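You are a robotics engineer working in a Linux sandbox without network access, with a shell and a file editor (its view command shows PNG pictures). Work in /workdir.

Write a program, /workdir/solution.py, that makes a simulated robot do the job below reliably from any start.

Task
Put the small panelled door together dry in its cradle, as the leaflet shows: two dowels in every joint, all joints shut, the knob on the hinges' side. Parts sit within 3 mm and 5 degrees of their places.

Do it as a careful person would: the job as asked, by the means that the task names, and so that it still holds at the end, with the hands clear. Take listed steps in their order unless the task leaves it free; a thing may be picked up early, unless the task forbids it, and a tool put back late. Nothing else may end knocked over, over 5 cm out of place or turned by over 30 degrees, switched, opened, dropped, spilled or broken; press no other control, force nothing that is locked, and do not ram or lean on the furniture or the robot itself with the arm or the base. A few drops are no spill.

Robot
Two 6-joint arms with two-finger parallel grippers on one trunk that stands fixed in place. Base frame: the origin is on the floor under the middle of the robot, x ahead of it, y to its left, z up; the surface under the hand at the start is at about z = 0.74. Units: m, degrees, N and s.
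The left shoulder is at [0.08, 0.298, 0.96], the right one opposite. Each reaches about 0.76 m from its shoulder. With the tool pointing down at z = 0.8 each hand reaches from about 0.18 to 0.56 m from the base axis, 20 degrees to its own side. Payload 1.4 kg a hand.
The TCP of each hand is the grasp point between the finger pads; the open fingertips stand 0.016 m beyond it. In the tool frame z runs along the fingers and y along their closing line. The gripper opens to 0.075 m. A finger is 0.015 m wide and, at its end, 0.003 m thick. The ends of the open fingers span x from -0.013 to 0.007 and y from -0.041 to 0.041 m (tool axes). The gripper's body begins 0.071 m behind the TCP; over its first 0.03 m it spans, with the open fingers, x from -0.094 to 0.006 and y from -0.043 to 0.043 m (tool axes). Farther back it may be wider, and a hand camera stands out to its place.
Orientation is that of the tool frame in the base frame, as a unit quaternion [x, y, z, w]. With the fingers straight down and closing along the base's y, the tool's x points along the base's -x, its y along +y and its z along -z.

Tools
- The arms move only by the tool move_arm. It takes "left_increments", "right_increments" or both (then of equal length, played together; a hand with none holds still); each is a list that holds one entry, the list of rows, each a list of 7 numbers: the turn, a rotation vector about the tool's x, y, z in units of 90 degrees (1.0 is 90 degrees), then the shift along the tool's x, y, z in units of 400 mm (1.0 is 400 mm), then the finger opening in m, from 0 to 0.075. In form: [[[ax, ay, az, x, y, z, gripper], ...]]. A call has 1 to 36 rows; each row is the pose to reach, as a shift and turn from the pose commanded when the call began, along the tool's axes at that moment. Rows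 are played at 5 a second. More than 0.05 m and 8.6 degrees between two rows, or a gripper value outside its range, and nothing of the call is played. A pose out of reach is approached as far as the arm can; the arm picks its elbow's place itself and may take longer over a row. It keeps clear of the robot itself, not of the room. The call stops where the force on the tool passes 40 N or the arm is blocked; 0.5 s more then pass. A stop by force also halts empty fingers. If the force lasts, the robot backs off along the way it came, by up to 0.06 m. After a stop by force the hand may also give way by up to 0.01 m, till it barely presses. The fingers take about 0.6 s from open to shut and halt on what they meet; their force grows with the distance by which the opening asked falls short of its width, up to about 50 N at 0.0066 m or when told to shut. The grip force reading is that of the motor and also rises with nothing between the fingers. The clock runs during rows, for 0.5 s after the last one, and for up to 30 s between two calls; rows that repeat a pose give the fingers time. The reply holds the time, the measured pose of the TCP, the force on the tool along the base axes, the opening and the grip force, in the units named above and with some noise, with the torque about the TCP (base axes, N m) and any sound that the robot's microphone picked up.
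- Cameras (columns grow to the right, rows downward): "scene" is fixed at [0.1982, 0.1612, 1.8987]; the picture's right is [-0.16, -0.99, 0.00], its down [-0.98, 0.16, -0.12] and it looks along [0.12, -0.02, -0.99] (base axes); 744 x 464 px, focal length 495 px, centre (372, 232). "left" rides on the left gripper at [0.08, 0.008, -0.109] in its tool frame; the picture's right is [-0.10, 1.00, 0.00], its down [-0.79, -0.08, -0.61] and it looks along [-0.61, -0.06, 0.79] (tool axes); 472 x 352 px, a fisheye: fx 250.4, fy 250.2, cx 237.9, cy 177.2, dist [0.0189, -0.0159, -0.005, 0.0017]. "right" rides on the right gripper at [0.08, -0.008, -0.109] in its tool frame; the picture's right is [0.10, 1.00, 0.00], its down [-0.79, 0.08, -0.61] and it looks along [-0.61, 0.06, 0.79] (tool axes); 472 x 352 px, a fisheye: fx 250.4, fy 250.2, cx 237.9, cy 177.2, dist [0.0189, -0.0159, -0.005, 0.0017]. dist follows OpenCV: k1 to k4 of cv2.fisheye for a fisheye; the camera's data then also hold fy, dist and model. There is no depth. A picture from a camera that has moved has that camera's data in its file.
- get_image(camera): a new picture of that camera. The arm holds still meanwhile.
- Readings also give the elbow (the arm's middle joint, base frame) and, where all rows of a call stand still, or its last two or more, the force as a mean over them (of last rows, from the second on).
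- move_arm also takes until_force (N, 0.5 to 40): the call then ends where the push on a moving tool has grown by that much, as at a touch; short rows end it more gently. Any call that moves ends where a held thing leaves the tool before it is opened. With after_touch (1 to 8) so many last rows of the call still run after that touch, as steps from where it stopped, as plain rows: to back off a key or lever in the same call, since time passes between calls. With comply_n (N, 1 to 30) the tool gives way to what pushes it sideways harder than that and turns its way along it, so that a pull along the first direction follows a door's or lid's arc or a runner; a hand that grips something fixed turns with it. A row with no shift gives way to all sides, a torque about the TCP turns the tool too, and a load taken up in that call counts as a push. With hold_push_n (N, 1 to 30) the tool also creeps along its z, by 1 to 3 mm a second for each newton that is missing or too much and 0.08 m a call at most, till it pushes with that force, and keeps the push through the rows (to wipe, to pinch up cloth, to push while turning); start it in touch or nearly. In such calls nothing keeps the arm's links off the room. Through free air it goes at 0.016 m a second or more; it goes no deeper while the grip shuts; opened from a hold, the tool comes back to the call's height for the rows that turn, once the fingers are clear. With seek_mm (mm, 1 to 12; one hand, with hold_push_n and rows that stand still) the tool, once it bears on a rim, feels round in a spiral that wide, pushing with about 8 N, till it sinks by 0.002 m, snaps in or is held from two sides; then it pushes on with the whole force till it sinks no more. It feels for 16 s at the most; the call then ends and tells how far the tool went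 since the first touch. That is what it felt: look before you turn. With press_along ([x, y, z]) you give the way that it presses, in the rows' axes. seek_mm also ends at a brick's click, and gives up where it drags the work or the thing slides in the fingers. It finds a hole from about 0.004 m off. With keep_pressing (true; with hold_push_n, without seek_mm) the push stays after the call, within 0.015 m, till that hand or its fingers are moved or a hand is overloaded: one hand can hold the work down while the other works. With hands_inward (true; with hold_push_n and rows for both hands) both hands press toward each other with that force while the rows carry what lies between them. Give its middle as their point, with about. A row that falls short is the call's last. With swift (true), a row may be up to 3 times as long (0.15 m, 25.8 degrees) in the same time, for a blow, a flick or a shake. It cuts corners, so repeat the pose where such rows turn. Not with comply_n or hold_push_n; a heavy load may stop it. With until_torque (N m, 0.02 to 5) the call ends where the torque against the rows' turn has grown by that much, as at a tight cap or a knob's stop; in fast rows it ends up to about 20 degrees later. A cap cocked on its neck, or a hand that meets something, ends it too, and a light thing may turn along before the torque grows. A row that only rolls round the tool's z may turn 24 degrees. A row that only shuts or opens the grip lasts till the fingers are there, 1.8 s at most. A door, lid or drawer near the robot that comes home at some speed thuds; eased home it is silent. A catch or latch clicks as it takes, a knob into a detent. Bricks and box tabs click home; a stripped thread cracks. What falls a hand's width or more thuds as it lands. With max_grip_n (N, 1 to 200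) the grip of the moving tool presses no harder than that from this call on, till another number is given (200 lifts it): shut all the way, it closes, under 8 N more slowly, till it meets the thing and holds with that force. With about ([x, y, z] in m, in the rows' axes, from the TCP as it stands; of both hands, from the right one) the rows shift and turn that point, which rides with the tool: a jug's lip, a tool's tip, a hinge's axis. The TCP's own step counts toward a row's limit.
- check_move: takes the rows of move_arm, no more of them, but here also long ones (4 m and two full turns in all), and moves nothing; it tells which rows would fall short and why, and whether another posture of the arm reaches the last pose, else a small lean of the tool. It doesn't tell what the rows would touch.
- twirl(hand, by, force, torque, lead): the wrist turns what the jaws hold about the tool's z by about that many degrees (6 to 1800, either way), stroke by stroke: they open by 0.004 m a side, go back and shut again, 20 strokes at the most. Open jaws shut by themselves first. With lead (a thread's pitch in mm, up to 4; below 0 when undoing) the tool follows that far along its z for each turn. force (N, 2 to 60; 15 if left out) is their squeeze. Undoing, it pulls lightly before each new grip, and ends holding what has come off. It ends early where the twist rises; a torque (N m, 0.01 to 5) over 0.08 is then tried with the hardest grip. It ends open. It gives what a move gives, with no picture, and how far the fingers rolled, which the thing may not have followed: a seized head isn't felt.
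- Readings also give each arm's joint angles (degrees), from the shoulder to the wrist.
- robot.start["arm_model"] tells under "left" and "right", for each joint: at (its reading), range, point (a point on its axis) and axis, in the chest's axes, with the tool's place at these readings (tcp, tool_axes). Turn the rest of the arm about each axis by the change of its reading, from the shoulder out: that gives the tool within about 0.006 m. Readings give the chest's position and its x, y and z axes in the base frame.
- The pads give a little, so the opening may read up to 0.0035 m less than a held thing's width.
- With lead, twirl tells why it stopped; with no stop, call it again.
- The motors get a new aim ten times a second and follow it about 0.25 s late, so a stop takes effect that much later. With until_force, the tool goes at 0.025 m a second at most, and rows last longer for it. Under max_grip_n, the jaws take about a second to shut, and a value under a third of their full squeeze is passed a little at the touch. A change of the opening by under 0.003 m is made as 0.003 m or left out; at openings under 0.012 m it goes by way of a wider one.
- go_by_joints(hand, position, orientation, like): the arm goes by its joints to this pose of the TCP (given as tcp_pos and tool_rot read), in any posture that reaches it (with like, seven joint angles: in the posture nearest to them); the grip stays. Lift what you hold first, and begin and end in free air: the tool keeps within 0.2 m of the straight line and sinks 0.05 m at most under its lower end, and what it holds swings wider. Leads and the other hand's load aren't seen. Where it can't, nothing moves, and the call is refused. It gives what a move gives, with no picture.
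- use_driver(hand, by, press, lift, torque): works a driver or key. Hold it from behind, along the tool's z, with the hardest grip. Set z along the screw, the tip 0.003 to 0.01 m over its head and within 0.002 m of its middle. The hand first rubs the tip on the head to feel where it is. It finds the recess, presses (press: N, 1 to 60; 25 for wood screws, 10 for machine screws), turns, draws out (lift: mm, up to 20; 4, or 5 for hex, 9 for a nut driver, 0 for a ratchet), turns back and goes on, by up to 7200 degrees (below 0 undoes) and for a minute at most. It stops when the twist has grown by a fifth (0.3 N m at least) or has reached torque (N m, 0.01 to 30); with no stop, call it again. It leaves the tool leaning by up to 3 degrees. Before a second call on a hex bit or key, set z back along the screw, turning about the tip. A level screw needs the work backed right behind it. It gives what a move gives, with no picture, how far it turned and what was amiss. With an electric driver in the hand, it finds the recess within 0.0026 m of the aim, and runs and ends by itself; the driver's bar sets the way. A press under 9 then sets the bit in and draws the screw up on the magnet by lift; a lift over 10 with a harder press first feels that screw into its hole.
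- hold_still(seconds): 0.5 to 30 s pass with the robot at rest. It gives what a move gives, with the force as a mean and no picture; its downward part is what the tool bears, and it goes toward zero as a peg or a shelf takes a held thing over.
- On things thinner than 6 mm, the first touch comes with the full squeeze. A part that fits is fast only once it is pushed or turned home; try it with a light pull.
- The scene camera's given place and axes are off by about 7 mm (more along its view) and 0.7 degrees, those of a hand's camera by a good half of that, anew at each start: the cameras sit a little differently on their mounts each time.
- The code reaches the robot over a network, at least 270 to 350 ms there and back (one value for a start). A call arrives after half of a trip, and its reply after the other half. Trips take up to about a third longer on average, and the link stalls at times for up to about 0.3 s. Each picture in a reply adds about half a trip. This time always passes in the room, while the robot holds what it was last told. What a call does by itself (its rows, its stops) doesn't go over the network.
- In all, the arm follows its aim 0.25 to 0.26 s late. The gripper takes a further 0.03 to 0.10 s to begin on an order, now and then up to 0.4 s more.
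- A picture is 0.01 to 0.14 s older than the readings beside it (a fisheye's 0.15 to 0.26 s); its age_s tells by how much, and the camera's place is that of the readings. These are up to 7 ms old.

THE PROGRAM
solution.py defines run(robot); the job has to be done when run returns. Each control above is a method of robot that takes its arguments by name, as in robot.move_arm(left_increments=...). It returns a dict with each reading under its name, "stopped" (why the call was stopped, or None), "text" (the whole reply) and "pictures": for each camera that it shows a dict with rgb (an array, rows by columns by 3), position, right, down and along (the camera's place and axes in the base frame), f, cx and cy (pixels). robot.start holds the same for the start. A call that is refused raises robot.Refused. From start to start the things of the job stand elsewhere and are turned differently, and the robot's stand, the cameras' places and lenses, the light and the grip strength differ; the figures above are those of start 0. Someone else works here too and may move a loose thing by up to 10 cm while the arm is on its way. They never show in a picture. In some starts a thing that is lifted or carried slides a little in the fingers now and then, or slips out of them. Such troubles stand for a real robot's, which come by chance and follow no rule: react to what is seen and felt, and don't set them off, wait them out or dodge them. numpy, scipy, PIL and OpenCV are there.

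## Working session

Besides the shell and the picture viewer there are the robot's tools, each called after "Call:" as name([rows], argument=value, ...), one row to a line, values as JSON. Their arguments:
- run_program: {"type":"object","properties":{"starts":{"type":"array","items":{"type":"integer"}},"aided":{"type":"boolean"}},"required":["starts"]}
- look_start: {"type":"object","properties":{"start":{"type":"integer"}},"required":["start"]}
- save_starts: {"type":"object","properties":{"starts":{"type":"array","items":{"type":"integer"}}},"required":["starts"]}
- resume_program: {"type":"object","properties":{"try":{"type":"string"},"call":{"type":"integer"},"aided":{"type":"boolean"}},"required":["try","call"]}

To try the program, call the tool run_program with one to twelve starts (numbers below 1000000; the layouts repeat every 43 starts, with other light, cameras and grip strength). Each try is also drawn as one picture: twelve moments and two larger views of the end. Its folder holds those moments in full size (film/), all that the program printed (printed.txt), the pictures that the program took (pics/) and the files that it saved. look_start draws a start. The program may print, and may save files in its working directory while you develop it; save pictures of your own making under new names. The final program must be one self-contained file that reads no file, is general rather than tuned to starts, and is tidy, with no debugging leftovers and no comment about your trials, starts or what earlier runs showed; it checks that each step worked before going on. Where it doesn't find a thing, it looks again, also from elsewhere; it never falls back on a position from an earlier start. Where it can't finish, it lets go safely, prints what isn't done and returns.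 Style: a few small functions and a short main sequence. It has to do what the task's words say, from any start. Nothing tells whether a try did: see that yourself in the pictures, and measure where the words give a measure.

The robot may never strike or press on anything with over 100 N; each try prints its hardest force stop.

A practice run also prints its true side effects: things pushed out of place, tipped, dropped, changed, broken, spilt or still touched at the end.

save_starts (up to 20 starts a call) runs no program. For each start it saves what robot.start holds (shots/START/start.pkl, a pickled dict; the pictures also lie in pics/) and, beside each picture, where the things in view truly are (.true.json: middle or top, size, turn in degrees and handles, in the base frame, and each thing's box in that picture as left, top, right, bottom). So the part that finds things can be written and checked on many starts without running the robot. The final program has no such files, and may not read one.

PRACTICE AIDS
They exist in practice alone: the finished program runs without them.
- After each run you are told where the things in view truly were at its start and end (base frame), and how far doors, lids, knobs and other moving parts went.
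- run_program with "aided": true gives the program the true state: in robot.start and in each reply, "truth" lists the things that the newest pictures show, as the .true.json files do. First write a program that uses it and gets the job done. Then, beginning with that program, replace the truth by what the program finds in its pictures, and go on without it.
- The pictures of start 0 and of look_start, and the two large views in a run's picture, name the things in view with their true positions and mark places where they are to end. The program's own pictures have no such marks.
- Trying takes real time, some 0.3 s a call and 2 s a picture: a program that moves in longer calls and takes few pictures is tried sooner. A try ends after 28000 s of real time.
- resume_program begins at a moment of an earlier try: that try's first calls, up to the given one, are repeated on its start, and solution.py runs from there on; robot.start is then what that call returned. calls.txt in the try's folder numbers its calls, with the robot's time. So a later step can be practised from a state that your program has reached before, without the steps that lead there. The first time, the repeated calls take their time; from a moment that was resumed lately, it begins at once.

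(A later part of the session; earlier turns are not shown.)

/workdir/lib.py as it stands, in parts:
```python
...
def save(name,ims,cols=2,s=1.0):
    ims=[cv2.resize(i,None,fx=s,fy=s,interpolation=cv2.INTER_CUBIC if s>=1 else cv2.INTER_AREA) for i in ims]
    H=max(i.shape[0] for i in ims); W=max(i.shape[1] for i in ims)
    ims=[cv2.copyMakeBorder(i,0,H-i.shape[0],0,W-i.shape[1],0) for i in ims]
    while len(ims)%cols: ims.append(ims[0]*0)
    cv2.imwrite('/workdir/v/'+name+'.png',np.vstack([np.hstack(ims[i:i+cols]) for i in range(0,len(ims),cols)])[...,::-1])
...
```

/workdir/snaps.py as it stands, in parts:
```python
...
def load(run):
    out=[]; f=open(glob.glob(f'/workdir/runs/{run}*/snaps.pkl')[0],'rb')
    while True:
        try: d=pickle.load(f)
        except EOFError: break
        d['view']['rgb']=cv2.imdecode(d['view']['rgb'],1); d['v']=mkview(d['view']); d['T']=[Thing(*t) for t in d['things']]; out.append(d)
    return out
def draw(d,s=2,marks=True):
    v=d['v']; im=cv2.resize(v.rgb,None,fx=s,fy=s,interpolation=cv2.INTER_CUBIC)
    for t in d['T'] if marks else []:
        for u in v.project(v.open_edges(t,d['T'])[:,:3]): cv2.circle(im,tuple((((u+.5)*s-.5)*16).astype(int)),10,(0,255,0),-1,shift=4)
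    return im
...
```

Call:
run_program(starts=[4,6], aided=true)

```text
start 4: the program ran to its end; ended at 5038 s after 2207 calls; force stops 0; side effects: none; picture: runs/035_start4/film.png
truly, at the start (base frame, m): knob stile middle [0.313, 0.108, 0.762], turned -86.0 degrees; end rail middle [0.387, 0.251, 0.795], turned -101.0 degrees; twin-grooved rail middle [0.552, 0.494, 0.795], turned -149.0 degrees; end rail middle [0.275, 0.512, 0.795], turned 44.0 degrees; plywood door panel middle [0.356, 0.488, 0.806], turned -92.0 degrees; plywood door panel middle [0.352, 0.368, 0.806], turned -92.0 degrees; fluted dowel middle [0.354, -0.116, 0.76], turned 115.0 degrees; fluted dowel middle [0.634, 0.096, 0.76], turned 27.0 degrees; fluted dowel middle [0.372, 0.041, 0.76], turned -107.0 degrees; fluted dowel middle [0.31, -0.218, 0.76], turned 168.0 degrees; fluted dowel middle [0.375, -0.025, 0.76], turned 88.0 degrees; fluted dowel middle [0.489, -0.066, 0.76], turned 128.0 degrees; fluted dowel middle [0.212, 0.076, 0.76], turned 106.0 degrees; fluted dowel middle [0.42, -0.393, 0.76], turned 146.0 degrees; fluted dowel middle [0.57, 0.102, 0.76], turned -10.0 degrees; fluted dowel middle [0.378, -0.058, 0.76], turned 149.0 degrees
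truly, at the end (base frame, m): knob stile middle [0.313, 0.108, 0.762], turned -86.0 degrees; end rail middle [0.444, 0.244, 0.84], turned -89.0 degrees; twin-grooved rail middle [0.445, 0.119, 0.84], turned 90.0 degrees; end rail middle [0.445, -0.006, 0.84], turned 89.0 degrees; plywood door panel middle [0.445, 0.056, 0.839], turned 90.0 degrees; plywood door panel middle [0.445, 0.182, 0.839], turned 90.0 degrees; fluted dowel middle [0.354, -0.116, 0.76], turned 115.0 degrees; fluted dowel middle [0.634, 0.096, 0.76], turned 27.0 degrees; fluted dowel middle [0.31, -0.218, 0.76], turned 168.0 degrees; fluted dowel middle [0.42, -0.393, 0.76], turned 146.0 degrees; fluted dowel middle [0.273, -0.151, 0.76], turned 135.0 degrees; fluted dowel middle [0.255, -0.242, 0.76], turned 140.0 degrees; slotted block middle [0.354, 0.428, 0.754], turned -92.0 degrees; wide top board middle [0.267, -0.777, 0.764], turned -90.0 degrees
Trouble: a part has come out of the door.
Trouble: the panel does not go home.
Trouble: the panel does not go home.
Trouble: the panel does not go home.
Trouble: the panel does not go home.
Trouble: the panel does not go home.
Trouble: the panel does not go home.
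Trouble: the panel does not go home.
Trouble: the panel does not go home.
Trouble: the panel does not go home.
Trouble: the panel does not go home.
missing 8 surveys 11

start 6: the program ran to its end; ended at 5884 s after 2569 calls; force stops 0; side effects: none; picture: runs/035_start6/film.png
truly, at the start (base frame, m): knob stile middle [0.235, -0.067, 0.762], turned -83.0 degrees; end rail middle [0.602, 0.28, 0.795], turned -29.0 degrees; twin-grooved rail middle [0.248, 0.518, 0.795], turned -178.0 degrees; end rail middle [0.29, 0.399, 0.795], turned 77.0 degrees; plywood door panel middle [0.393, 0.535, 0.806], turned -79.0 degrees; plywood door panel middle [0.415, 0.417, 0.806], turned -79.0 degrees; fluted dowel middle [0.538, -0.219, 0.76], turned 90.0 degrees; fluted dowel middle [0.399, -0.105, 0.76], turned 99.0 degrees; fluted dowel middle [0.355, 0.068, 0.76], turned 19.0 degrees; fluted dowel middle [0.349, -0.197, 0.76], turned -1.0 degrees; fluted dowel middle [0.543, -0.358, 0.76], turned 160.0 degrees; fluted dowel middle [0.542, -0.01, 0.76], turned 121.0 degrees; fluted dowel middle [0.52, 0.035, 0.76], turned 39.0 degrees; fluted dowel middle [0.368, 0.136, 0.76], turned -174.0 degrees; fluted dowel middle [0.57, -0.071, 0.76], turned 175.0 degrees; fluted dowel middle [0.404, -0.267, 0.76], turned -135.0 degrees
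truly, at the end (base frame, m): knob stile middle [0.235, -0.067, 0.762], turned -83.0 degrees; end rail middle [0.444, 0.244, 0.84], turned -90.0 degrees; twin-grooved rail middle [0.444, 0.119, 0.84], turned 89.0 degrees; end rail middle [0.445, -0.006, 0.84], turned 90.0 degrees; plywood door panel middle [0.444, 0.182, 0.839], turned 90.0 degrees; plywood door panel middle [0.445, 0.057, 0.839], turned -90.0 degrees; fluted dowel middle [0.538, -0.219, 0.76], turned 90.0 degrees; fluted dowel middle [0.349, -0.197, 0.76], turned -1.0 degrees; fluted dowel middle [0.543, -0.358, 0.76], turned 160.0 degrees; fluted dowel middle [0.57, -0.071, 0.76], turned 175.0 degrees; fluted dowel middle [0.404, -0.267, 0.76], turned -135.0 degrees; fluted dowel middle [0.543, -0.282, 0.76], turned 34.0 degrees; slotted block middle [0.403, 0.476, 0.754], turned -79.0 degrees; wide top board middle [0.267, -0.777, 0.764], turned -90.0 degrees
Trouble: the panel does not go home.
Trouble: the panel does not go home.
Trouble: the panel does not go home.
Trouble: the panel does not go home.
Trouble: the panel does not go home.
Trouble: the panel does not go home.
Trouble: the panel does not go home.
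Trouble: the panel does not go home.
Trouble: the panel does not go home.
Trouble: the panel does not go home.
Trouble: the panel does not go home.
missing 7 surveys 11
```

```bash
cd /workdir; cat v/dry.txt; grep -n -e MOVE -e TROUBLE -e AGAIN -e '^  seen' -e GONE -e stock -e '!!' runs/035_start6/log.txt | head -70 | cut -c1-220
```

```text
 0 0.51  0.22 L4 L6 L3 L3 L3 L4 | L1 L1 L2 | L7(p+24d45) L9(p+24d45) | L3 L3 L6 R10 | L6(p+15d20) 16s
 1 0.50  0.17 L5 L4 L5 L3 R3 L5 | L2 L3 L7 | L6(p+24d45) L6(p+24d45) | R5 R6 R9 ~dR1 L3 | L5(p+15d20) 17s
 2 0.38  0.08 L4 R4 R4 L5 R3 R5 | L1 R1 L3 | L3(p+8d15) L3(p+16d15) | R3 R3 R3 R3 | L5(p+15d20) 19s
 3 0.55  0.07 L3 L3 L3 R3 R3 R5 | L4 L1 ~eL1 R2 | L11(p+24d45) !!no panel is within reach | R5 L5 R6 !!no dowel is within reach | R11(p-30d20) 26s
 4 0.44  0.13 L4 L3 R4 L4 L4 L4 | L1 L2 L3 | L3(p+16d15) L4(p+24d15) | L3 R3 R4 L5 | L4(p-0d20) 19s
 5 0.49  0.18 L5 L4 L4 L3 L3 L3 | L1 L2 L3 | L5(p+24d30) L5(p+24d45) | R5 L5 R6 R9 | L5(p-0d20) 14s
 6 0.44  0.12 L3 L3 L3 R3 L3 R3 | L3 L1 L1 | L3(p+16d15) L4(p+24d15) | R3 R3 R5 L6 | L4(p-0d20) 25s
 7 0.48  0.08 L5 L3 R4 L3 R4 R5 | L3 L1 ~eL3 L3 | L5(p+24d30) L8(p+24d30) | R3 R4 R5 R9 | L6(p+30d20) 32s
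 8 0.40  0.13 L5 L3 L5 L4 L3 L4 | L1 L3 L4 | L3(p+16d15) L3(p+8d15) | L3 R3 R3 R5 | L4(p-0d20) 20s
 9 0.55  0.17 L5 L6 L3 L3 R9 R5 | L5 !!no rail is within reach | L12(p+24d45) L13(p+24d30) | L5 R6 L10 R15 | L8(p-30d20) 26s
10 0.44  0.19 L3 L3 L3 L3 L4 L3 | L1 L1 L2 | L3(p+16d15) L4(p+16d15) | L4 R3 L6 L5 | L4(p-0d20) 16s
11 0.50  0.07 L4 R3 L4 L3 R3 R5 | R4 L3 L4 | L6(p+24d45) L10(p+24d30) | R3 R4 R5 R9 | L6(p-15d20) 14s
12 0.44  0.11 L4 L3 R4 L3 L3 R4 | L1 L2 ~eL4 R1 | L3(p+16d15) L3(p+24d15) | R3 R3 R5 L6 | L5(p-0d20) 24s
13 0.49  0.06 R3 R4 L3 R4 L7 L6 | L2 L1 L4 | L6(p+24d30) L11(p+24d30) | R3 R4 R5 | L6(p+30d20) 13s
14 0.49  0.07 R5 L3 R4 L3 R4 L6 | L2 L1 ~eL3 L2 | L5(p+24d30) L10(p+24d30) | R3 R4 L7 R5 | ~kR4(p-0d20) L6(p-0d20) 50s
Traceback (most recent call last):
  File "/workdir/t11.py", line 43, in <module>
    for st in map(int,sys.argv[1:]): dry(st)
                                     ~~~^^^^
  File "/workdir/t11.py", line 7, in dry
    bench=pose(p=(*B[st][:2,3],.74)); H=hands_for(st,bench); T=things_for(st,bench); t0=time.time()
                   ~^^^^
KeyError: 15
127:stock [('lea', 199, -266, 10), ('rac', 20, -325, 11), ('kno', -199, -186, 22), ('sta', -42, 356, 14), ('pan', -31, 297, 65), ('pan', -53, 414, 65), ('end', 157, 160, 55), ('mid', -198, 397, 55), ('end', -156, 279, 55
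129:MOVE @78 left dowel [ 74.4 -85.3  20.5] yaw -32 pitch 20 -> [  0. -11.  45.] yaw -30 pitch 20 cost 3.2
169:MOVE @117 left dowel [  96.5 -129.9   20.5] yaw -34 pitch 20 -> [  0. 114.  45.] yaw -15 pitch 20 cost 3.4
213:MOVE @161 left dowel [-76.9  15.7  20.1] yaw -9 pitch 20 -> [  0. 136.  45.] yaw -0 pitch 20 cost 3.2
253:MOVE @201 left dowel [-90.  -52.3  20.1] yaw -39 pitch 20 -> [   0. -114.   45.] yaw -30 pitch 20 cost 3.1
294:MOVE @241 right dowel [  67.9 -185.1   20.8] yaw 7 pitch 20 -> [   0. -136.   45.] yaw 15 pitch 20 cost 3.5
335:MOVE @282 left dowel [ -46.7 -225.    20.4] yaw -28 pitch 20 -> [ 0. 11. 45.] yaw -0 pitch 20 cost 3.7
378:  seen dowel [-11.  45.] -1.3 [-0.3  0.3 -0.7  0.  -0.   0. ] 0.96 34
379:  seen dowel [114.  45.] 2.9 [-0.9  0.4  3.4 -0.  -0.1  0. ] 0.83 44
380:  seen dowel [136.  45.] -0.8 [-0.2  0.3 -0.6 -0.  -0.   0. ] 0.86 45
381:  seen dowel [-114.   45.] -1.2 [-0.3  0.  -0.1  0.  -0.   0. ] 0.89 52
382:  seen dowel [-136.   45.] -1.0 [-0.2  0.2 -0.6 -0.  -0.   0. ] 0.97 34
383:  seen dowel [11. 45.] -0.9 [-0.3  0.3 -0.5 -0.  -0.   0. ] 1.0 32
384:AGAIN MOVE @333 left dowel [ -0.9 114.4  48.4] yaw -75 pitch 8 -> [  0. 114.  45.] yaw -75 pitch 8 cost 2.6
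403:  seen dowel [-11.  45.] -1.0 [-0.5  0.3 -0.5  0.  -0.   0. ] 0.97 34
404:  seen dowel [136.  45.] -0.7 [-0.1  0.3 -0.6 -0.   0.   0. ] 0.93 51
405:  seen dowel [-114.   45.] -1.2 [-0.4 -0.  -0.1  0.  -0.   0. ] 0.82 52
406:  seen dowel [-136.   45.] -1.0 [-0.2  0.1 -0.6  0.  -0.   0. ] 1.0 33
407:  seen dowel [11. 45.] -1.0 [-0.2  0.2 -0.5 -0.  -0.   0. ] 1.0 33
408:  seen dowel [114.  45.] -0.9 [-0.6  0.3 -0.6 -0.  -0.   0. ] 0.84 42
409:MOVE @361 left end rail [157.4 160.3  55. ] yaw 61 pitch 28 -> [  0. 125. 100.] yaw -0 pitch 28 cost 2.4
450:MOVE @402 left middle rail [-198.3  397.5   55. ] yaw 92 pitch 15 -> [  0.   0. 100.] yaw -0 pitch 15 cost 1.1
492:MOVE @443 left end rail [-156.   278.6   55. ] yaw -13 pitch 15 -> [   0. -125.  100.] yaw -0 pitch 15 cost 1.3
534:  seen end rail [125. 100.] -0.2 [-0.2  0.1  0.  -0.1  0.1 -0.2] 0.68 516
535:  seen middle rail [  0. 100.] -0.3 [-0.1 -0.1 -0.2 -0.   0.1 -0.2] 0.76 481
536:  seen end rail [-125.  100.] -0.1 [ 0.  -0.  -0.  -0.   0.1 -0.3] 0.76 505
537:MOVE @488 left panel [-53.3 413.8  64.9] yaw 101 pitch 8 -> [ 0.  62.5 99. ] yaw -90 pitch 8 cost 3.1
573:MOVE @522 left panel [-30.5 296.7  65.4] yaw -79 pitch 24 -> [  0.  -62.5  99. ] yaw -90 pitch 24 cost 4.5
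616:  seen end rail [125. 100.] 0.1 [0.  0.2 0.  0.  0.1 0.3] 0.72 370
617:  seen middle rail [  0. 100.] -0.3 [-0.3  0.1  0.1  0.   0.2  0.1] 0.58 341
618:  seen end rail [-125.  100.] -0.1 [ 0.1 -0.1 -0.1  0.   0.1  0.2] 0.79 362
619:  seen panel [62.5 99. ] -2.9 [ 0.8 -0.1 -3.   0.1  0.2  0. ] 0.64 121
620:  seen panel [-62.5  99. ] -3.2 [ 0.8 -0.3 -3.   0.   0.2  0. ] 0.66 112
621:AGAIN MOVE @566 left panel [ 0.8 62.4 96. ] yaw -90 pitch -0 -> [ 0.  62.5 99. ] yaw -90 pitch -0 cost 2.7
638:AGAIN MOVE @584 left panel [  0.8 -62.8  96. ] yaw -90 pitch -0 -> [  0.  -62.5  99. ] yaw -90 pitch -0 cost 2.7
656:  seen end rail [125. 100.] 0.1 [-0.   0.2  0.1  0.   0.   0.4] 0.71 370
657:  seen middle rail [  0. 100.] -0.1 [-0.1 -0.   0.1 -0.   0.   0.1] 0.63 337
658:  seen end rail [-125.  100.] -0.3 [ 0.1 -0.  -0.1  0.   0.1  0.6] 0.78 359
659:  seen panel [62.5 99. ] -3.0 [ 0.2 -0.6 -2.2  0.3  0.1 -0.1] 0.61 115
660:  seen panel [-62.5  99. ] -3.4 [-0.  -0.3 -2.4 -0.   0.   0.1] 0.57 111
661:AGAIN MOVE @609 left panel [ 0.2 61.9 96.8] yaw -90 pitch -0 -> [ 0.  62.5 99. ] yaw -90 pitch -0 cost 2.8
678:AGAIN MOVE @627 left panel [ -0.  -62.8  96.6] yaw -90 pitch 0 -> [  0.  -62.5  99. ] yaw -90 pitch 0 cost 2.7
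696:  seen end rail [125. 100.] 0.1 [0.  0.2 0.1 0.  0.1 0. ] 0.73 370
697:  seen middle rail [  0. 100.] -0.3 [-0.2  0.   0.1 -0.   0.1  0.1] 0.6 344
698:  seen end rail [-125.  100.] -0.2 [ 0.1 -0.1 -0.2  0.   0.2  0.6] 0.78 366
699:  seen panel [62.5 99. ] 1.3 [-1.3 -0.3  3.1 -0.  -0.3 -0. ] 0.35 123
700:  seen panel [-62.5  99. ] -3.4 [ 1.  -0.2 -3.5  0.1  0.3 -0. ] 0.62 112
701:AGAIN MOVE @652 left panel [ -1.3  62.2 102.1] yaw -90 pitch 8 -> [ 0.  62.5 99. ] yaw -90 pitch 8 cost 2.2
719:AGAIN MOVE @671 left panel [  1.  -62.7  95.5] yaw -90 pitch -0 -> [  0.  -62.5  99. ] yaw -90 pitch -0 cost 2.7
736:TROUBLE the panel does not go home @ 690
851:stock [('lea', 198, -266, 10), ('rac', 20, -325, 11), ('kno', -199, -186, 23), ('sta', -42, 356, 14), ('dow', -96, -318, 20), ('dow', 125, -191, 20), ('dow', -41, -387, 21), ('dow', 97, -402, 22), ('dow', 96, -477, 2
856:  seen end rail [125. 100.] 0.0 [ 0.1  0.2  0.1 -0.   0.1 -0. ] 0.72 370
857:  seen middle rail [  0. 100.] -0.2 [-0.1  0.   0.1  0.   0.1  0.1] 0.61 347
858:  seen end rail [-125.  100.] -0.3 [ 0.1 -0.1 -0.2  0.1  0.1  0.5] 0.8 369
859:  seen panel [62.5 99. ] -0.8 [-0.1  0.1 -0.5  0.  -0.1 -0.1] 0.47 123
860:  seen panel [-62.5  99. ] -3.4 [ 1.   0.5 -3.5 -0.1  0.3  0. ] 0.61 113
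861:AGAIN MOVE @774 left panel [  1.  -62.   95.5] yaw -90 pitch 0 -> [  0.  -62.5  99. ] yaw -90 pitch 0 cost 2.6
880:  seen end rail [125. 100.] -0.0 [ 0.   0.2  0.  -0.   0.1  0.1] 0.73 371
881:  seen middle rail [  0. 100.] -0.1 [-0.2 -0.   0.1  0.   0.1  0. ] 0.6 341
882:  seen end rail [-125.  100.] -0.2 [ 0.1 -0.1 -0.1  0.   0.1  0.1] 0.77 361
883:  seen panel [62.5 99. ] 0.8 [-2.6  0.1  2.3 -0.1 -0.5 -0.1] 0.52 120
884:  seen panel [-62.5  99. ] -3.2 [ 1.   0.3 -3.6 -0.1  0.3  0.1] 0.67 112
885:AGAIN MOVE @799 left panel [ -2.6  62.6 101.3] yaw -90 pitch 0 -> [ 0.  62.5 99. ] yaw -90 pitch 0 cost 2.5
902:AGAIN MOVE @817 left panel [  1.  -62.2  95.4] yaw -90 pitch 0 -> [  0.  -62.5  99. ] yaw -90 pitch 0 cost 2.6
923:  seen end rail [125. 100.] -0.0 [ 0.1  0.2  0.1 -0.   0.  -0.1] 0.73 368
924:  seen middle rail [  0. 100.] -0.3 [-0.2 -0.1  0.  -0.   0.1  0. ] 0.6 340
925:  seen end rail [-125.  100.] -0.0 [ 0.  -0.1 -0.1  0.   0.1 -0.3] 0.79 362
926:  seen panel [62.5 99. ] -3.1 [ 1.  -0.3 -3.4  0.1  0.2 -0. ] 0.64 117
927:  seen panel [-62.5  99. ] -3.0 [ 0.8 -0.1 -3.1 -0.   0.2  0.1] 0.66 112
928:AGAIN MOVE @845 left panel [ 1.  62.2 95.6] yaw -90 pitch -0 -> [ 0.  62.5 99. ] yaw -90 pitch -0 cost 2.8
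```

View /workdir/runs/035_start6/film.png

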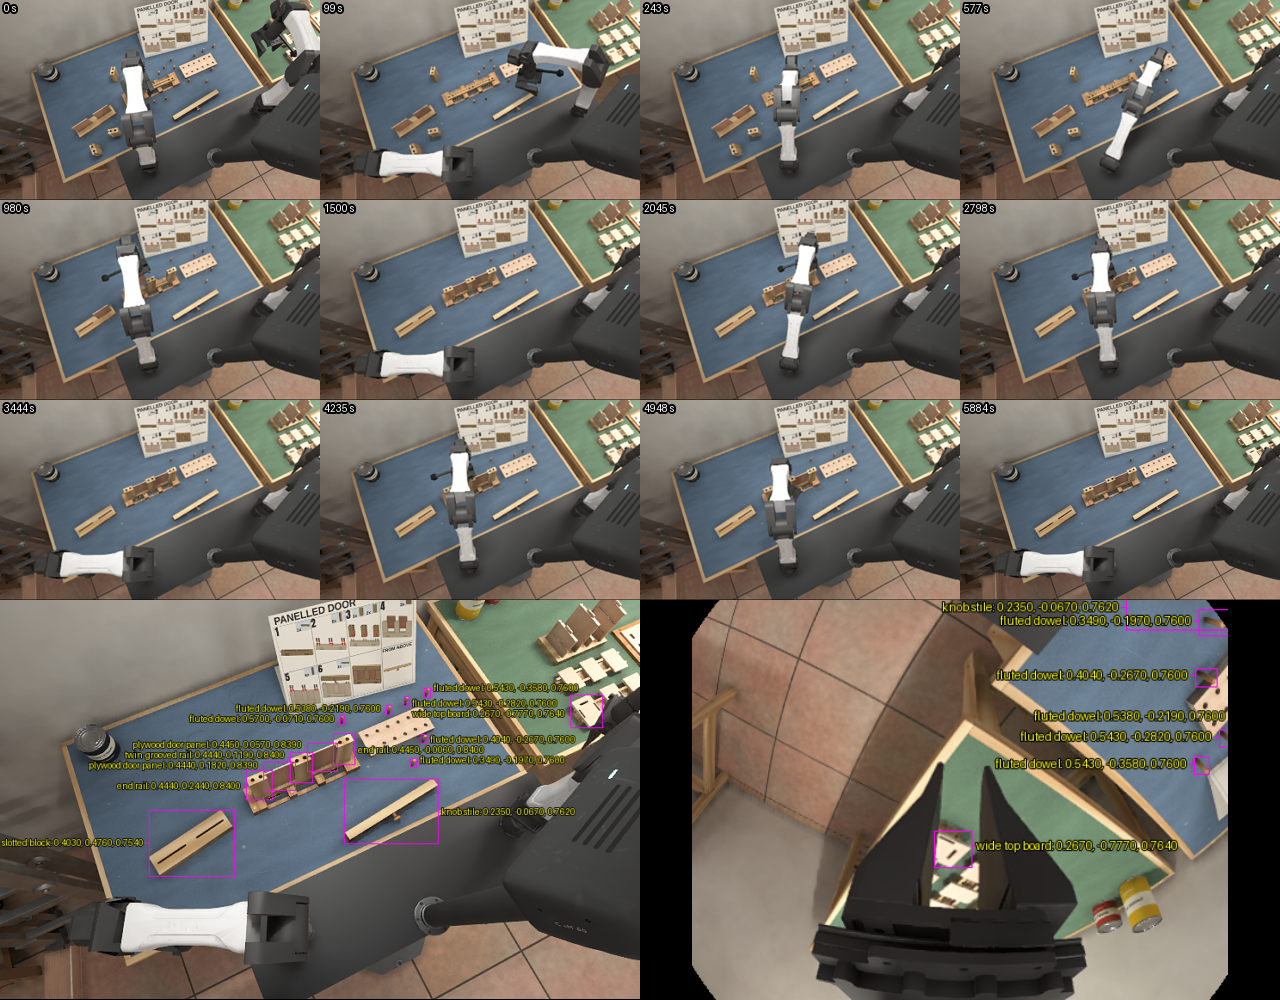

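```bash
cd /workdir; ls -l --time-style=full-iso runs/035_start6 runs/035_start4 | awk '{print $5,$7,$9}' | head -70 | paste - - - ; ls -l --time-style=full-iso v/dry.txt solution.py; head -5 runs/035_start6/calls.txt; cat snaps.py; du -sh runs; df -h . | tail -1
```

```text
  	  	49619 00:00:00.000000000 calls.txt
4096 04:21:39.343065846 film	1613711 00:00:00.000000000 film.png	161877 04:20:19.992078365 log.txt
36864 04:18:36.853785727 pics	433 04:20:19.995062052 printed.txt	124241416 04:18:36.875057123 snaps.pkl
89188 01:50:33.741694788 solution.py	138292 02:47:35.455152021 state_1061.pkl	168177 02:58:50.167564679 state_1215.pkl
198071 03:12:15.818866803 state_1369.pkl	52026 01:54:52.021212334 state_142.pkl	227956 03:24:51.134902912 state_1523.pkl
258581 03:37:35.207589404 state_1679.pkl	52027 01:56:02.556680670 state_181.pkl	286510 03:49:43.958974278 state_1830.pkl
315910 04:02:03.543009635 state_1981.pkl	345319 04:13:46.995043265 state_2133.pkl	52027 01:57:04.417854870 state_222.pkl
52027 01:58:13.133810615 state_262.pkl	52030 01:59:21.606657688 state_301.pkl	52027 02:00:37.290342324 state_344.pkl
52027 02:03:15.739099081 state_424.pkl	52027 02:05:41.874675868 state_466.pkl	52027 02:09:24.265084687 state_506.pkl
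52027 02:19:03.919344307 state_595.pkl	52027 02:28:05.864876478 state_672.pkl	79253 02:30:07.034968945 state_752.pkl
51809 01:52:39.024584044 state_78.pkl	109138 02:38:54.342800964 state_906.pkl	  
  	  	57995 00:00:00.000000000 calls.txt
4096 04:44:49.247132292 film	1614209 00:00:00.000000000 film.png	185625 04:43:21.603578153 log.txt
36864 04:41:29.811495870 pics	428 04:43:21.607128102 printed.txt	124931923 04:41:29.831122759 snaps.pkl
89188 01:50:33.851034711 solution.py	137974 02:48:27.269659280 state_1151.pkl	51292 01:54:02.726915810 state_117.pkl
167374 03:00:39.897545419 state_1322.pkl	198008 03:19:06.845058957 state_1533.pkl	51293 01:55:27.732863648 state_161.pkl
225443 03:33:24.810927469 state_1701.pkl	253618 03:47:31.023695537 state_1873.pkl	51293 01:56:26.841230936 state_201.pkl
282287 04:04:36.535016949 state_2081.pkl	310207 04:20:58.647063900 state_2289.pkl	51293 01:57:26.690346618 state_241.pkl
339616 04:33:45.943100582 state_2458.pkl	51296 01:58:47.210320532 state_282.pkl	51293 02:00:04.986873958 state_323.pkl
51293 02:02:39.286560602 state_402.pkl	51293 02:05:09.366796699 state_443.pkl	51293 02:07:00.687664170 state_481.pkl
51293 02:09:24.387264809 state_522.pkl	51293 02:12:17.811061710 state_559.pkl	79905 02:25:59.706773258 state_767.pkl
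51221 01:52:39.116548291 state_78.pkl	109305 02:36:56.222276831 state_960.pkl	
-rw-r--r-- 1 agent agent 89188 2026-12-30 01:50:06.342631143 +0000 solution.py
-rw-r--r-- 1 agent agent  1961 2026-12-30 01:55:37.226646962 +0000 v/dry.txt
1 1.9 s go_by_joints
2 3.5 s go_by_joints
3 8.2 s move_arm
4 9.4 s move_arm
5 9.8 s get_image
from lib import *
def load(run):
    out=[]; f=open(glob.glob(f'/workdir/runs/{run}*/snaps.pkl')[0],'rb')
    while True:
        try: d=pickle.load(f)
        except EOFError: break
        d['view']['rgb']=cv2.imdecode(d['view']['rgb'],1); d['v']=mkview(d['view']); d['T']=[Thing(*t) for t in d['things']]; out.append(d)
    return out
def draw(d,s=2,marks=True):
    v=d['v']; im=cv2.resize(v.rgb,None,fx=s,fy=s,interpolation=cv2.INTER_CUBIC)
    for t in d['T'] if marks else []:
        for u in v.project(v.open_edges(t,d['T'])[:,:3]): cv2.circle(im,tuple((((u+.5)*s-.5)*16).astype(int)),10,(0,255,0),-1,shift=4)
    return im
if __name__=='__main__':
    S=load(sys.argv[1])
    if len(sys.argv)==2: print([(i,d['tag'],d['call']) for i,d in enumerate(S)])
    else: save('m',[draw(S[abs(int(k))],2,k[0]!='-')[:480,270:670] for k in sys.argv[2:]],3)
1.5G	runs
/dev/vda        252G  3.1G   79G   4% /
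```

```bash
cd /workdir; grep -n -e MOVE -e TROUBLE -e AGAIN -e '^  seen' -e GONE -e '!!' runs/035_start4/log.txt | head -60 | cut -c1-160; grep checkpoint runs/035_start6/log.txt | head -14 | tr '\n' ' '
```

```text
131:MOVE @78 left dowel [  44.4 -186.2   20.1] yaw -58 pitch 20 -> [  0. -11.  45.] yaw -30 pitch 20 cost 4.2
195:MOVE @142 left dowel [-233.3  -44.6   19.8] yaw -22 pitch -5 -> [  0. 136.  45.] yaw -0 pitch -5 cost 4.1
235:MOVE @181 left dowel [124.6 -18.2  20.7] yaw -22 pitch 20 -> [   0. -114.   45.] yaw -30 pitch 20 cost 3.2
276:MOVE @222 left dowel [-73.5 -79.4  20.2] yaw -1 pitch 20 -> [ 0. 11. 45.] yaw -15 pitch 20 cost 3.7
316:MOVE @262 right dowel [ -70.2 -145.6   20.4] yaw 6 pitch 20 -> [   0. -136.   45.] yaw 15 pitch 20 cost 3.8
356:MOVE @301 left dowel [ -67.2 -178.    20.4] yaw -43 pitch 20 -> [  0. 114.  45.] yaw 15 pitch 20 cost 3.7
402:  seen dowel [-11.  45.] 2.7 [-0.3 -0.   3.3  0.  -0.   0. ] 0.78 37
403:  seen dowel [136.  45.] -1.1 [-0.3  0.2 -0.8 -0.   0.   0. ] 0.75 47
404:  seen dowel [-114.   45.] -2.3 [-0.2  0.2 -0.1  0.  -0.   0. ] 0.55 52
405:  seen dowel [11. 45.] -1.5 [ 0.2  0.1 -1.   0.  -0.   0. ] 0.86 52
406:  seen dowel [-136.   45.] -1.5 [-0.4 -0.1 -0.8  0.  -0.  -0. ] 0.91 37
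407:  seen dowel [114.  45.] -0.3 [ 0.   0.4 -0.1 -0.  -0.   0. ] 0.74 51
408:AGAIN MOVE @354 right dowel [ -0.3 -11.   48.3] yaw 75 pitch 20 -> [  0. -11.  45.] yaw 75 pitch 20 cost 1.9
428:  seen dowel [136.  45.] -1.4 [-0.4  0.3 -0.9 -0.  -0.   0. ] 0.73 49
429:  seen dowel [-114.   45.] 0.9 [-0.1 -0.1 -0.   0.  -0.  -0. ] 0.54 52
430:  seen dowel [11. 45.] -1.7 [-0.  -0.1 -0.8  0.  -0.   0. ] 0.91 52
431:  seen dowel [-136.   45.] -1.1 [-0.4 -0.4 -0.6  0.  -0.  -0. ] 0.85 38
432:  seen dowel [114.  45.] -0.3 [ 0.   0.1  0.  -0.   0.   0. ] 0.73 52
433:  seen dowel [-11.  45.] -0.6 [-0.1 -0.2 -0.4  0.   0.   0. ] 0.85 33
434:MOVE @383 left end rail [-58.2 131.2  55. ] yaw -11 pitch 15 -> [  0. 125. 100.] yaw -0 pitch 15 cost 0.9
475:MOVE @424 left end rail [-170.6  392.2   55. ] yaw -46 pitch 15 -> [   0. -125.  100.] yaw -0 pitch 15 cost 2.4
519:MOVE @466 left middle rail [106.6 374.1  55. ] yaw 31 pitch 15 -> [  0.   0. 100.] yaw -90 pitch 15 cost 2.6
564:  seen end rail [125. 100.] -0.1 [ 0.   0.1 -0.1 -0.1  0.1 -0.2] 0.65 512
565:  seen end rail [-125.  100.] -0.3 [-0.1 -0.1  0.  -0.1  0.1  0.2] 0.68 507
566:  seen middle rail [  0. 100.] -0.1 [ 0.2 -0.2 -0.2 -0.2  0.1  0.1] 0.61 486
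567:MOVE @513 left panel [-89.4 368.4  64.7] yaw 88 pitch 24 -> [  0.  -62.5  99. ] yaw -90 pitch 24 cost 3.3
653:MOVE @595 left panel [-93.5 248.6  64.7] yaw 88 pitch 24 -> [ 0.  62.5 99. ] yaw -90 pitch 24 cost 4.0
737:  seen end rail [125. 100.] 0.0 [ 0.   0.1 -0.  -0.1 -0.1  0.5] 0.7 370
738:  seen end rail [-125.  100.] -0.3 [-0.  -0.1 -0.  -0.1 -0.1 -0.2] 0.66 367
739:  seen middle rail [  0. 100.] -0.1 [-0.  -0.2  0.3 -0.1  0.   0.1] 0.58 345
740:  seen panel [-62.5  99. ] -3.5 [ 0.4  0.6 -2.8 -0.2  0.1  0.1] 0.41 113
741:  seen panel [62.5 99. ] 1.9 [-1.5 -0.1  3.3  0.  -0.3  0. ] 0.2 123
742:TROUBLE a part has come out of the door @ 679
856:  seen end rail [125. 100.] -0.2 [ 0.   0.1 -0.1 -0.1 -0.2  0.5] 0.53 516
857:  seen end rail [-125.  100.] -0.4 [-0.  -0.1 -0.1 -0.1 -0.  -0.1] 0.68 369
858:  seen middle rail [  0. 100.] 0.1 [-0.1 -0.3  0.3 -0.1 -0.   0.1] 0.46 419
859:  seen panel [-62.5  99. ] -3.6 [ 0.5  0.4 -3.  -0.2  0.1  0.1] 0.38 113
860:AGAIN MOVE @759 left panel [  0.5 -62.1  96. ] yaw -90 pitch 0 -> [  0.  -62.5  99. ] yaw -90 pitch 0 cost 2.7
879:  seen end rail [125. 100.] -0.2 [ 0.1  0.1 -0.1 -0.2 -0.2  0.5] 0.54 518
880:  seen end rail [-125.  100.] -0.1 [-0.1 -0.   0.  -0.  -0.  -0.3] 0.67 363
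881:  seen middle rail [  0. 100.] -0.1 [-0.2 -0.3  0.3 -0.1 -0.  -0. ] 0.47 418
882:  seen panel [-62.5  99. ] -3.4 [ 0.7  0.4 -3.4  0.   0.2 -0. ] 0.41 112
883:AGAIN MOVE @784 left panel [  0.7 -62.1  95.6] yaw -90 pitch -0 -> [  0.  -62.5  99. ] yaw -90 pitch -0 cost 2.8
901:  seen end rail [125. 100.] -0.1 [ 0.   0.  -0.  -0.2 -0.1  0.5] 0.54 515
902:  seen end rail [-125.  100.] -0.4 [-0.  -0.1 -0.1 -0.1 -0.1 -0.1] 0.66 364
903:  seen middle rail [  0. 100.] -0.0 [-0.1 -0.2  0.2 -0.1  0.  -0. ] 0.47 418
904:  seen panel [-62.5  99. ] -3.6 [ 0.6  0.1 -3.3 -0.1  0.1 -0.1] 0.4 112
905:AGAIN MOVE @808 left panel [  0.6 -62.4  95.7] yaw -90 pitch 0 -> [  0.  -62.5  99. ] yaw -90 pitch 0 cost 2.8
922:TROUBLE the panel does not go home @ 826
1042:  seen end rail [125. 100.] -0.3 [ 0.1  0.1 -0.  -0.1 -0.2  0.5] 0.53 516
1043:  seen end rail [-125.  100.] -0.2 [ 0.  -0.1 -0.1 -0.  -0.  -0.4] 0.67 368
1044:  seen middle rail [  0. 100.] -0.2 [-0.2 -0.3  0.2 -0.1 -0.1  0.1] 0.48 424
1045:  seen panel [-62.5  99. ] -3.4 [ 0.7  0.5 -3.2 -0.1  0.2  0. ] 0.38 114
1046:AGAIN MOVE @913 left panel [  0.7 -62.   95.8] yaw -90 pitch 0 -> [  0.  -62.5  99. ] yaw -90 pitch 0 cost 2.8
1065:  seen end rail [125. 100.] -0.2 [ 0.1  0.2 -0.3 -0.1 -0.1  0.5] 0.54 515
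1066:  seen end rail [-125.  100.] -0.2 [ 0.  -0.1 -0.1 -0.1 -0.  -0. ] 0.66 360
1067:  seen middle rail [  0. 100.] -0.1 [-0.  -0.2  0.1 -0.   0.  -0.2] 0.47 416
1068:  seen panel [-62.5  99. ] -3.5 [ 0.3  0.4 -3.  -0.1  0.1 -0. ] 0.37 112
1069:AGAIN MOVE @938 left panel [  0.3 -62.1  96. ] yaw -90 pitch 0 -> [  0.  -62.5  99. ] yaw -90 pitch 0 cost 2.7
1087:  seen end rail [125. 100.] -0.2 [ 0.   0.1 -0.  -0.1 -0.2  0.5] 0.54 515
== checkpoint 78 t=140 == checkpoint 117 t=243 == checkpoint 161 t=329 == checkpoint 201 t=400 == checkpoint 241 t=472 == checkpoint 282 t=553 == checkpoint 323 t=635 == checkpoint 402 t=779 == checkpoint 443 t=859 == checkpoint 481 t=923 == checkpoint 522 t=1001 == checkpoint 559 t=1068 == checkpoint 767 t=1483 == checkpoint 960 t=1899 
```

```bash
cd /workdir
for s in 0 2 3 16 18 21 23 31 32 42 26 12; do echo $s $(ls -l --time-style=+%H:%M:%S runs/019_start$s/solution.py runs/019_start$s/state.pkl | awk '{print $6}'); done; nproc; free -g | head -2; python - <<'E'
from snaps import *
S=load('035_start6')
print([(i,d['tag'],d['call']) for i,d in enumerate(S) if d['tag']=='door'][:10])
D=[d for d in S if d['tag']=='door']
save('m',[draw(D[k],2,m)[100:560,100:860] for k in (6,7) for m in (False,True)],2)
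E
```

```text
0 20:34:05 20:35:52
2 20:34:06 20:35:52
3 20:34:32 20:36:12
16 20:34:32 20:36:16
18 20:34:05 20:35:49
21 20:34:33 20:36:16
23 20:34:05 20:35:52
31 20:34:33 20:36:16
32 20:34:57 20:36:33
42 20:34:58 20:36:36
26 20:34:58 20:36:33
12 20:34:59 20:36:37
2
               total        used        free      shared  buff/cache   available
Mem:               3           0           3           0           0           3
[(67, 'door', 333), (68, 'door', 333), (71, 'door', 361), (72, 'door', 361), (94, 'door', 488), (95, 'door', 488), (110, 'door', 566), (111, 'door', 566), (116, 'door', 609), (117, 'door', 609)]
```

View /workdir/v/m.png

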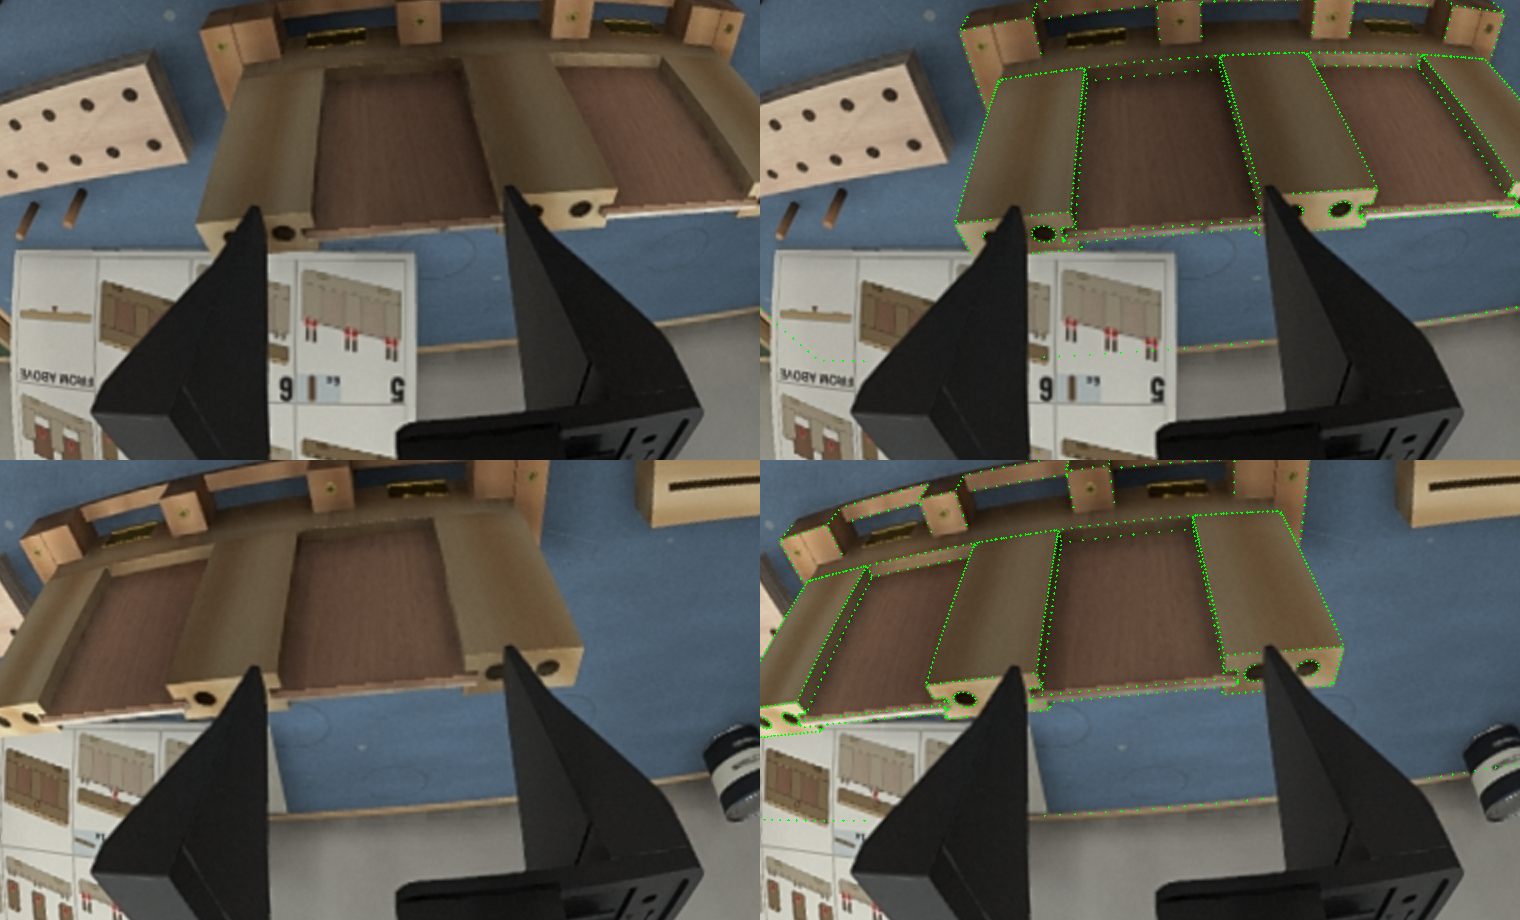

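```bash
cd /workdir; sed -n '131,194p' runs/035_start4/log.txt | grep -v -e steer -e route -e 'truth new'| cut -c1-130; echo; sed -n '567,652p' runs/035_start4/log.txt | grep -v -e steer -e route -e 'truth new' | cut -c1-150
```

```text
MOVE @78 left dowel [  44.4 -186.2   20.1] yaw -58 pitch 20 -> [  0. -11.  45.] yaw -30 pitch 20 cost 4.2
  hover [ 2.1 -0.   0.1  0.  -0.   0.1] 1.0 36
  shut 8.6 [-1.   0.8 -3.7  0.   0.2 -0. ]
  load [-1.2 -0.2 -0.5  0.1 -0.  -0. ] 0.58 11
  slide [-1.4 -0.   1.2 -0.   1.  -0. ]
  load [ 0.4  0.  -0.3  0.   0.8 -0. ] 0.74 25
  load [ 0.1  0.  -0.  -0.   0.   0. ] 0.73 22
  locate [-0.8 -0.7 -0.1 -0.  -0.2 -0.1] 0.92 421 seat [-0.1  0.1 -0. ] 0.95 88
  load [-0.1 -0.  -0.1  0.  -0.  -0. ] 0.77 22
  locate [-0.3 -0.1 -0.1 -0.  -0.1  0. ] 0.85 409 seat [-0.  -0.1  0. ] 0.75 80
  press 7 0 [ 1.5 -0.4 19.2] [ 0.1 -0.4  0.1] [ 0.7 -0.6  6.8]
  press 13 0 [ 2.2 -1.1 19.6] [ 0.  -0.4 -0.1] [ 1.8 -0.5 13.2]
  press 0 0 [ 0.1 -0.3 18.2] [ 0.1 -0.   0. ] [-0.7  0.3 -1.6]
  slide [-2.5  0.   3.3  0.   0.1  0. ]
  load [ 0.1 -0.  -0.  -0.  -0.1  0. ] 0.73 22
  load [-0.  -0.  -0.1  0.   0.  -0. ] 0.75 25
  locate [-0.2  0.  -0.3 -0.  -0.1 -0. ] 0.37 422 seat [-0.1  1.3 -0. ] 0.12 88
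  load [-0.1 -0.  -0.1  0.   0.  -0. ] 0.42 25
  locate [ 0.  -0.1 -0.4  0.  -0.2  0. ] 0.37 411 seat [-1.4  0.5 -0. ] 0.08 81
  press 7 0 [ 2.6 -1.  18.8] [-0.2 -0.4  0.1] [-0.1  0.4  5.8]
  press 13 0 [ 3.4 -1.4 16.2] [-0.3 -0.5 -0. ] [ 2.2 -0.2 11.3]
  press 16 12 [ 3.4 -1.1 11.7] [-0.  -0.5 -0.6] [ 1.4  0.4 13.1]
  press 19 12 [ 3.7 -1.4  5.7] [-0.1 -0.5 -0.7] [ 1.4  0.  15.2]
  press 22 12 [ 2.4 -0.8  4.2] [-0.1 -0.5 -1. ] [ 0.9  0.6 20.2]
  press 25 12 [ 2.1 -1.1  4.1] [-0.2 -0.5 -1.2] [ 1.4 -0.4 25.3]
  press 28 12 [ 1.  -0.9  0.5] [ 0.  -0.1 -0.8] [ 0.6  0.9 25.9]
  press 28 12 [ 0.8 -0.6  0.3] [ 0.1 -0.1 -0.9] [ 0.5  0.4 26.9]
  press 8 0 [ 3.7 -1.8  4.1] [-0.2 -0.8 -0.6] [-0.3  0.7 10.6]
  press 0 0 [ 1.8 -1.   3.4] [-0.2 -0.6 -0.6] [ 2.1 -0.7 -1. ]
== checkpoint 142 t=275

MOVE @513 left panel [-89.4 368.4  64.7] yaw 88 pitch 24 -> [  0.  -62.5  99. ] yaw -90 pitch 24 cost 3.3
  hover [-0.2 -0.7 -0.1  0.  -0.2  0.2] 0.58 124
  shut 4.0 [ 0.   0.2 -0.9 -0.2  0.2 -0. ]
  load [ 0.1  0.1  0.2  0.1 -0.  -0.1] 0.7 61
  slide [ 0.   0.   4.4  0.  -2.7 -0. ]
  load [-1.1 -0.   1.9 -0.  -3.3  0. ] 0.69 128
  load [-0.  -0.1  0.   0.1 -0.  -0.1] 0.49 127
  locate [ 0.9  0.3 -0.2 -0.1  0.3  0.2] 0.86 233 seat [0. 0. 0.] 0.0 0
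  load [-0.   0.1  0.  -0.1 -0.   0.1] 0.45 127
  locate [ 0.9  0.3 -0.4 -0.2  0.4  0.2] 0.88 258 seat [ 0.1 -0.1 -0. ] 0.89 36
  thread 7 [ -3.  -14.8] [[ 4.6 -5.1] [ 4.2 -4.3]] [-7.8 -4.5  0. ]
  thread 7 [ -3.4 -15.3] [[ 4.2 -5.6] [ 4.  -4.7]] [-8.  -4.5  0.2]
  thread 7 [ -3.3 -15.1] [[ 4.6 -5.1] [ 4.5 -4.3]] [-7.8 -4.6  0.2]
  thread 7 [ -3.4 -15.1] [[ 4.8 -5.6] [ 4.6 -4.8]] [-7.8 -4.3  0.1]
  thread 7 [ -3.4 -15.1] [[ 3.9 -5.8] [ 4.3 -5. ]] [-7.8 -4.2  0.5]
  thread 7 [ -3.2 -14.8] [[ 4.9 -5.9] [ 4.8 -5.2]] [-7.7 -4.2  0.2]
  thread 7 [ -3.2 -15. ] [[ 4.5 -6. ] [ 5.  -5.2]] [-7.9 -4.4  0.6]
  slide [ 0.7 -0.   2.9  0.  -0.8  0. ]
  load [ 0.7  0.1  1.1  0.  -1.1 -0. ] 0.74 127
  load [ 0.  -0.  -0.   0.1  0.1 -0. ] 0.53 128
  locate [ 0.6  0.5  0.1 -0.2  0.3  0.2] 0.89 229 seat [0. 0. 0.] 0.0 0
  load [ 0.1  0.1 -0.  -0.   0.1 -0.1] 0.54 129
  locate [ 0.4  0.8 -0.4 -0.2  0.3  0.2] 0.9 255 seat [ 0.1 -0.1 -0. ] 0.91 33
  thread 7 [ -1.6 -13. ] [[ 2.8 -4.5] [ 2.2 -3.8]] [-7.6 -4.1 -0.2]
  thread 7 [ -1.3 -12.8] [[ 2.4 -4.5] [ 1.8 -3.7]] [-7.7 -4.2 -0.1]
  thread 7 [ -1.5 -13.2] [[ 2.9 -4.9] [ 2.6 -4.1]] [-7.8 -4.2  0.1]
  thread 7 [ -1.4 -12.9] [[ 4.1 -4.2] [ 3.6 -3.5]] [-7.7 -4.2 -0.1]
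  thread 7 [ -1.5 -13. ] [[ 4.7 -4.1] [ 4.1 -3.3]] [-7.7 -4.3 -0.1]
  thread 7 [ -1.4 -12.9] [[ 3.7 -3.5] [ 3.  -2.7]] [-7.7 -4.2 -0.2]
  thread 7 [ -1.7 -13.4] [[ 4.5 -4.2] [ 4.5 -3.4]] [-7.8 -4.4  0.3]
  slide [-0.4  0.   1.6 -0.   0.2  0. ]
  load [ 0.1 -0.   0.1 -0.1  0.   0.1] 0.72 129
  load [-0.1 -0.1  0.   0.1 -0.  -0. ] 0.54 129
  locate [ 0.1  0.5 -0.2 -0.2  0.3  0.2] 0.87 239 seat [ 0.  -0.2  0. ] 0.57 10
  load [-0.   0.1  0.  -0.  -0.  -0. ] 0.51 129
  locate [-0.   0.5 -0.3 -0.2  0.3  0.2] 0.85 257 seat [ 0.1 -0.1  0. ] 0.72 33
  thread 7 [ 4.9 -5.6] [[-0.  -3.1] [-0.4 -2.4]] [-7.  -3.  -0.1]
  thread 8 [ 3.9 -5.9] [[-0.2 -1.1] [-0.6 -0.5]] [-6.5 -2.7 -0.1]
  thread 13 [9.  5.5] [[0.5 1.1] [0.3 1.2]] [-2.4 -2.3 -0.1]
  thread 30 [26.3 25.9] [[ 0.2 -0.1] [-0.3 -0.1]] [-0.3 -0.4 -0.4]
  thread 60 [58.2 58.1] [[-0.  -0.2] [-0.2 -0.2]] [-0.  -0.1 -0.2]
  thread 90 [89.2 89.2] [[-0.1  0. ] [-0.4  0. ]] [ 0.   0.1 -0.2]
  thread 114 [110.7 110.4] [[-0.  -0.3] [-0.5 -0.3]] [-0.2 -0.3 -0.3]
  thread 120 [111.  110.7] [[ 0.1 -0.4] [-0.3 -0.4]] [-0.2 -0.3 -0.3]
  thread 120 [111.1 110.6] [[ 0.  -0.6] [-0.3 -0.6]] [-0.3 -0.4 -0.2]
  thread 120 [111.2 110.7] [[-0.3 -0.6] [-0.1 -0.6]] [-0.3 -0.5  0.1]
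  thread 120 [111.3 110.8] [[-0.2 -0.6] [-0.  -0.6]] [-0.3 -0.5  0.1]
  thread 120 [111.2 110.7] [[-0.1 -0.8] [ 0.3 -0.8]] [-0.3 -0.5  0.2]
  thread 120 [111.  110.4] [[-0.1 -1.1] [ 0.2 -1.1]] [-0.4 -0.6  0.2]
  thread 120 [111.  110.6] [[ 0.5 -0.7] [ 0.8 -0.7]] [-0.2 -0.5  0.2]
== checkpoint 595 t=1125
```

```bash
cd /workdir; python - <<'E'
from snaps import *
S=load('035_start4')
print([(i,d['tag'],d['call']) for i,d in enumerate(S) if 78<d['call']<142 or 513<d['call']<595])
pickle.dump([{k:v for k,v in d.items() if k not in('v','T')} for d in S if 78<d['call']<680],open('v/s4.pkl','wb'))
E
```

```text
[(25, 'hover', 82), (26, 'load', 92), (27, 'load', 95), (28, 'load', 99), (29, 'goal', 99), (30, 'load', 104), (31, 'goal', 104), (32, 'load', 116), (33, 'load', 120), (34, 'goal', 120), (35, 'load', 125), (36, 'goal', 125), (101, 'hover', 516), (102, 'load', 525), (103, 'load', 528), (104, 'load', 530), (105, 'goal', 530), (106, 'load', 535), (107, 'goal', 535), (108, 'load', 549), (109, 'load', 551), (110, 'goal', 551), (111, 'load', 556), (112, 'goal', 556), (113, 'load', 570), (114, 'load', 572), (115, 'goal', 572), (116, 'load', 577), (117, 'goal', 577)]
```

```bash
cd /workdir; python - <<'E'
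from snaps import *
S=load('035_start4')
save('m',[draw(S[k],2)[0:480,220:720] for k in (31,32,34,103,108,113)],3)
E
```

```text
(no output)
```

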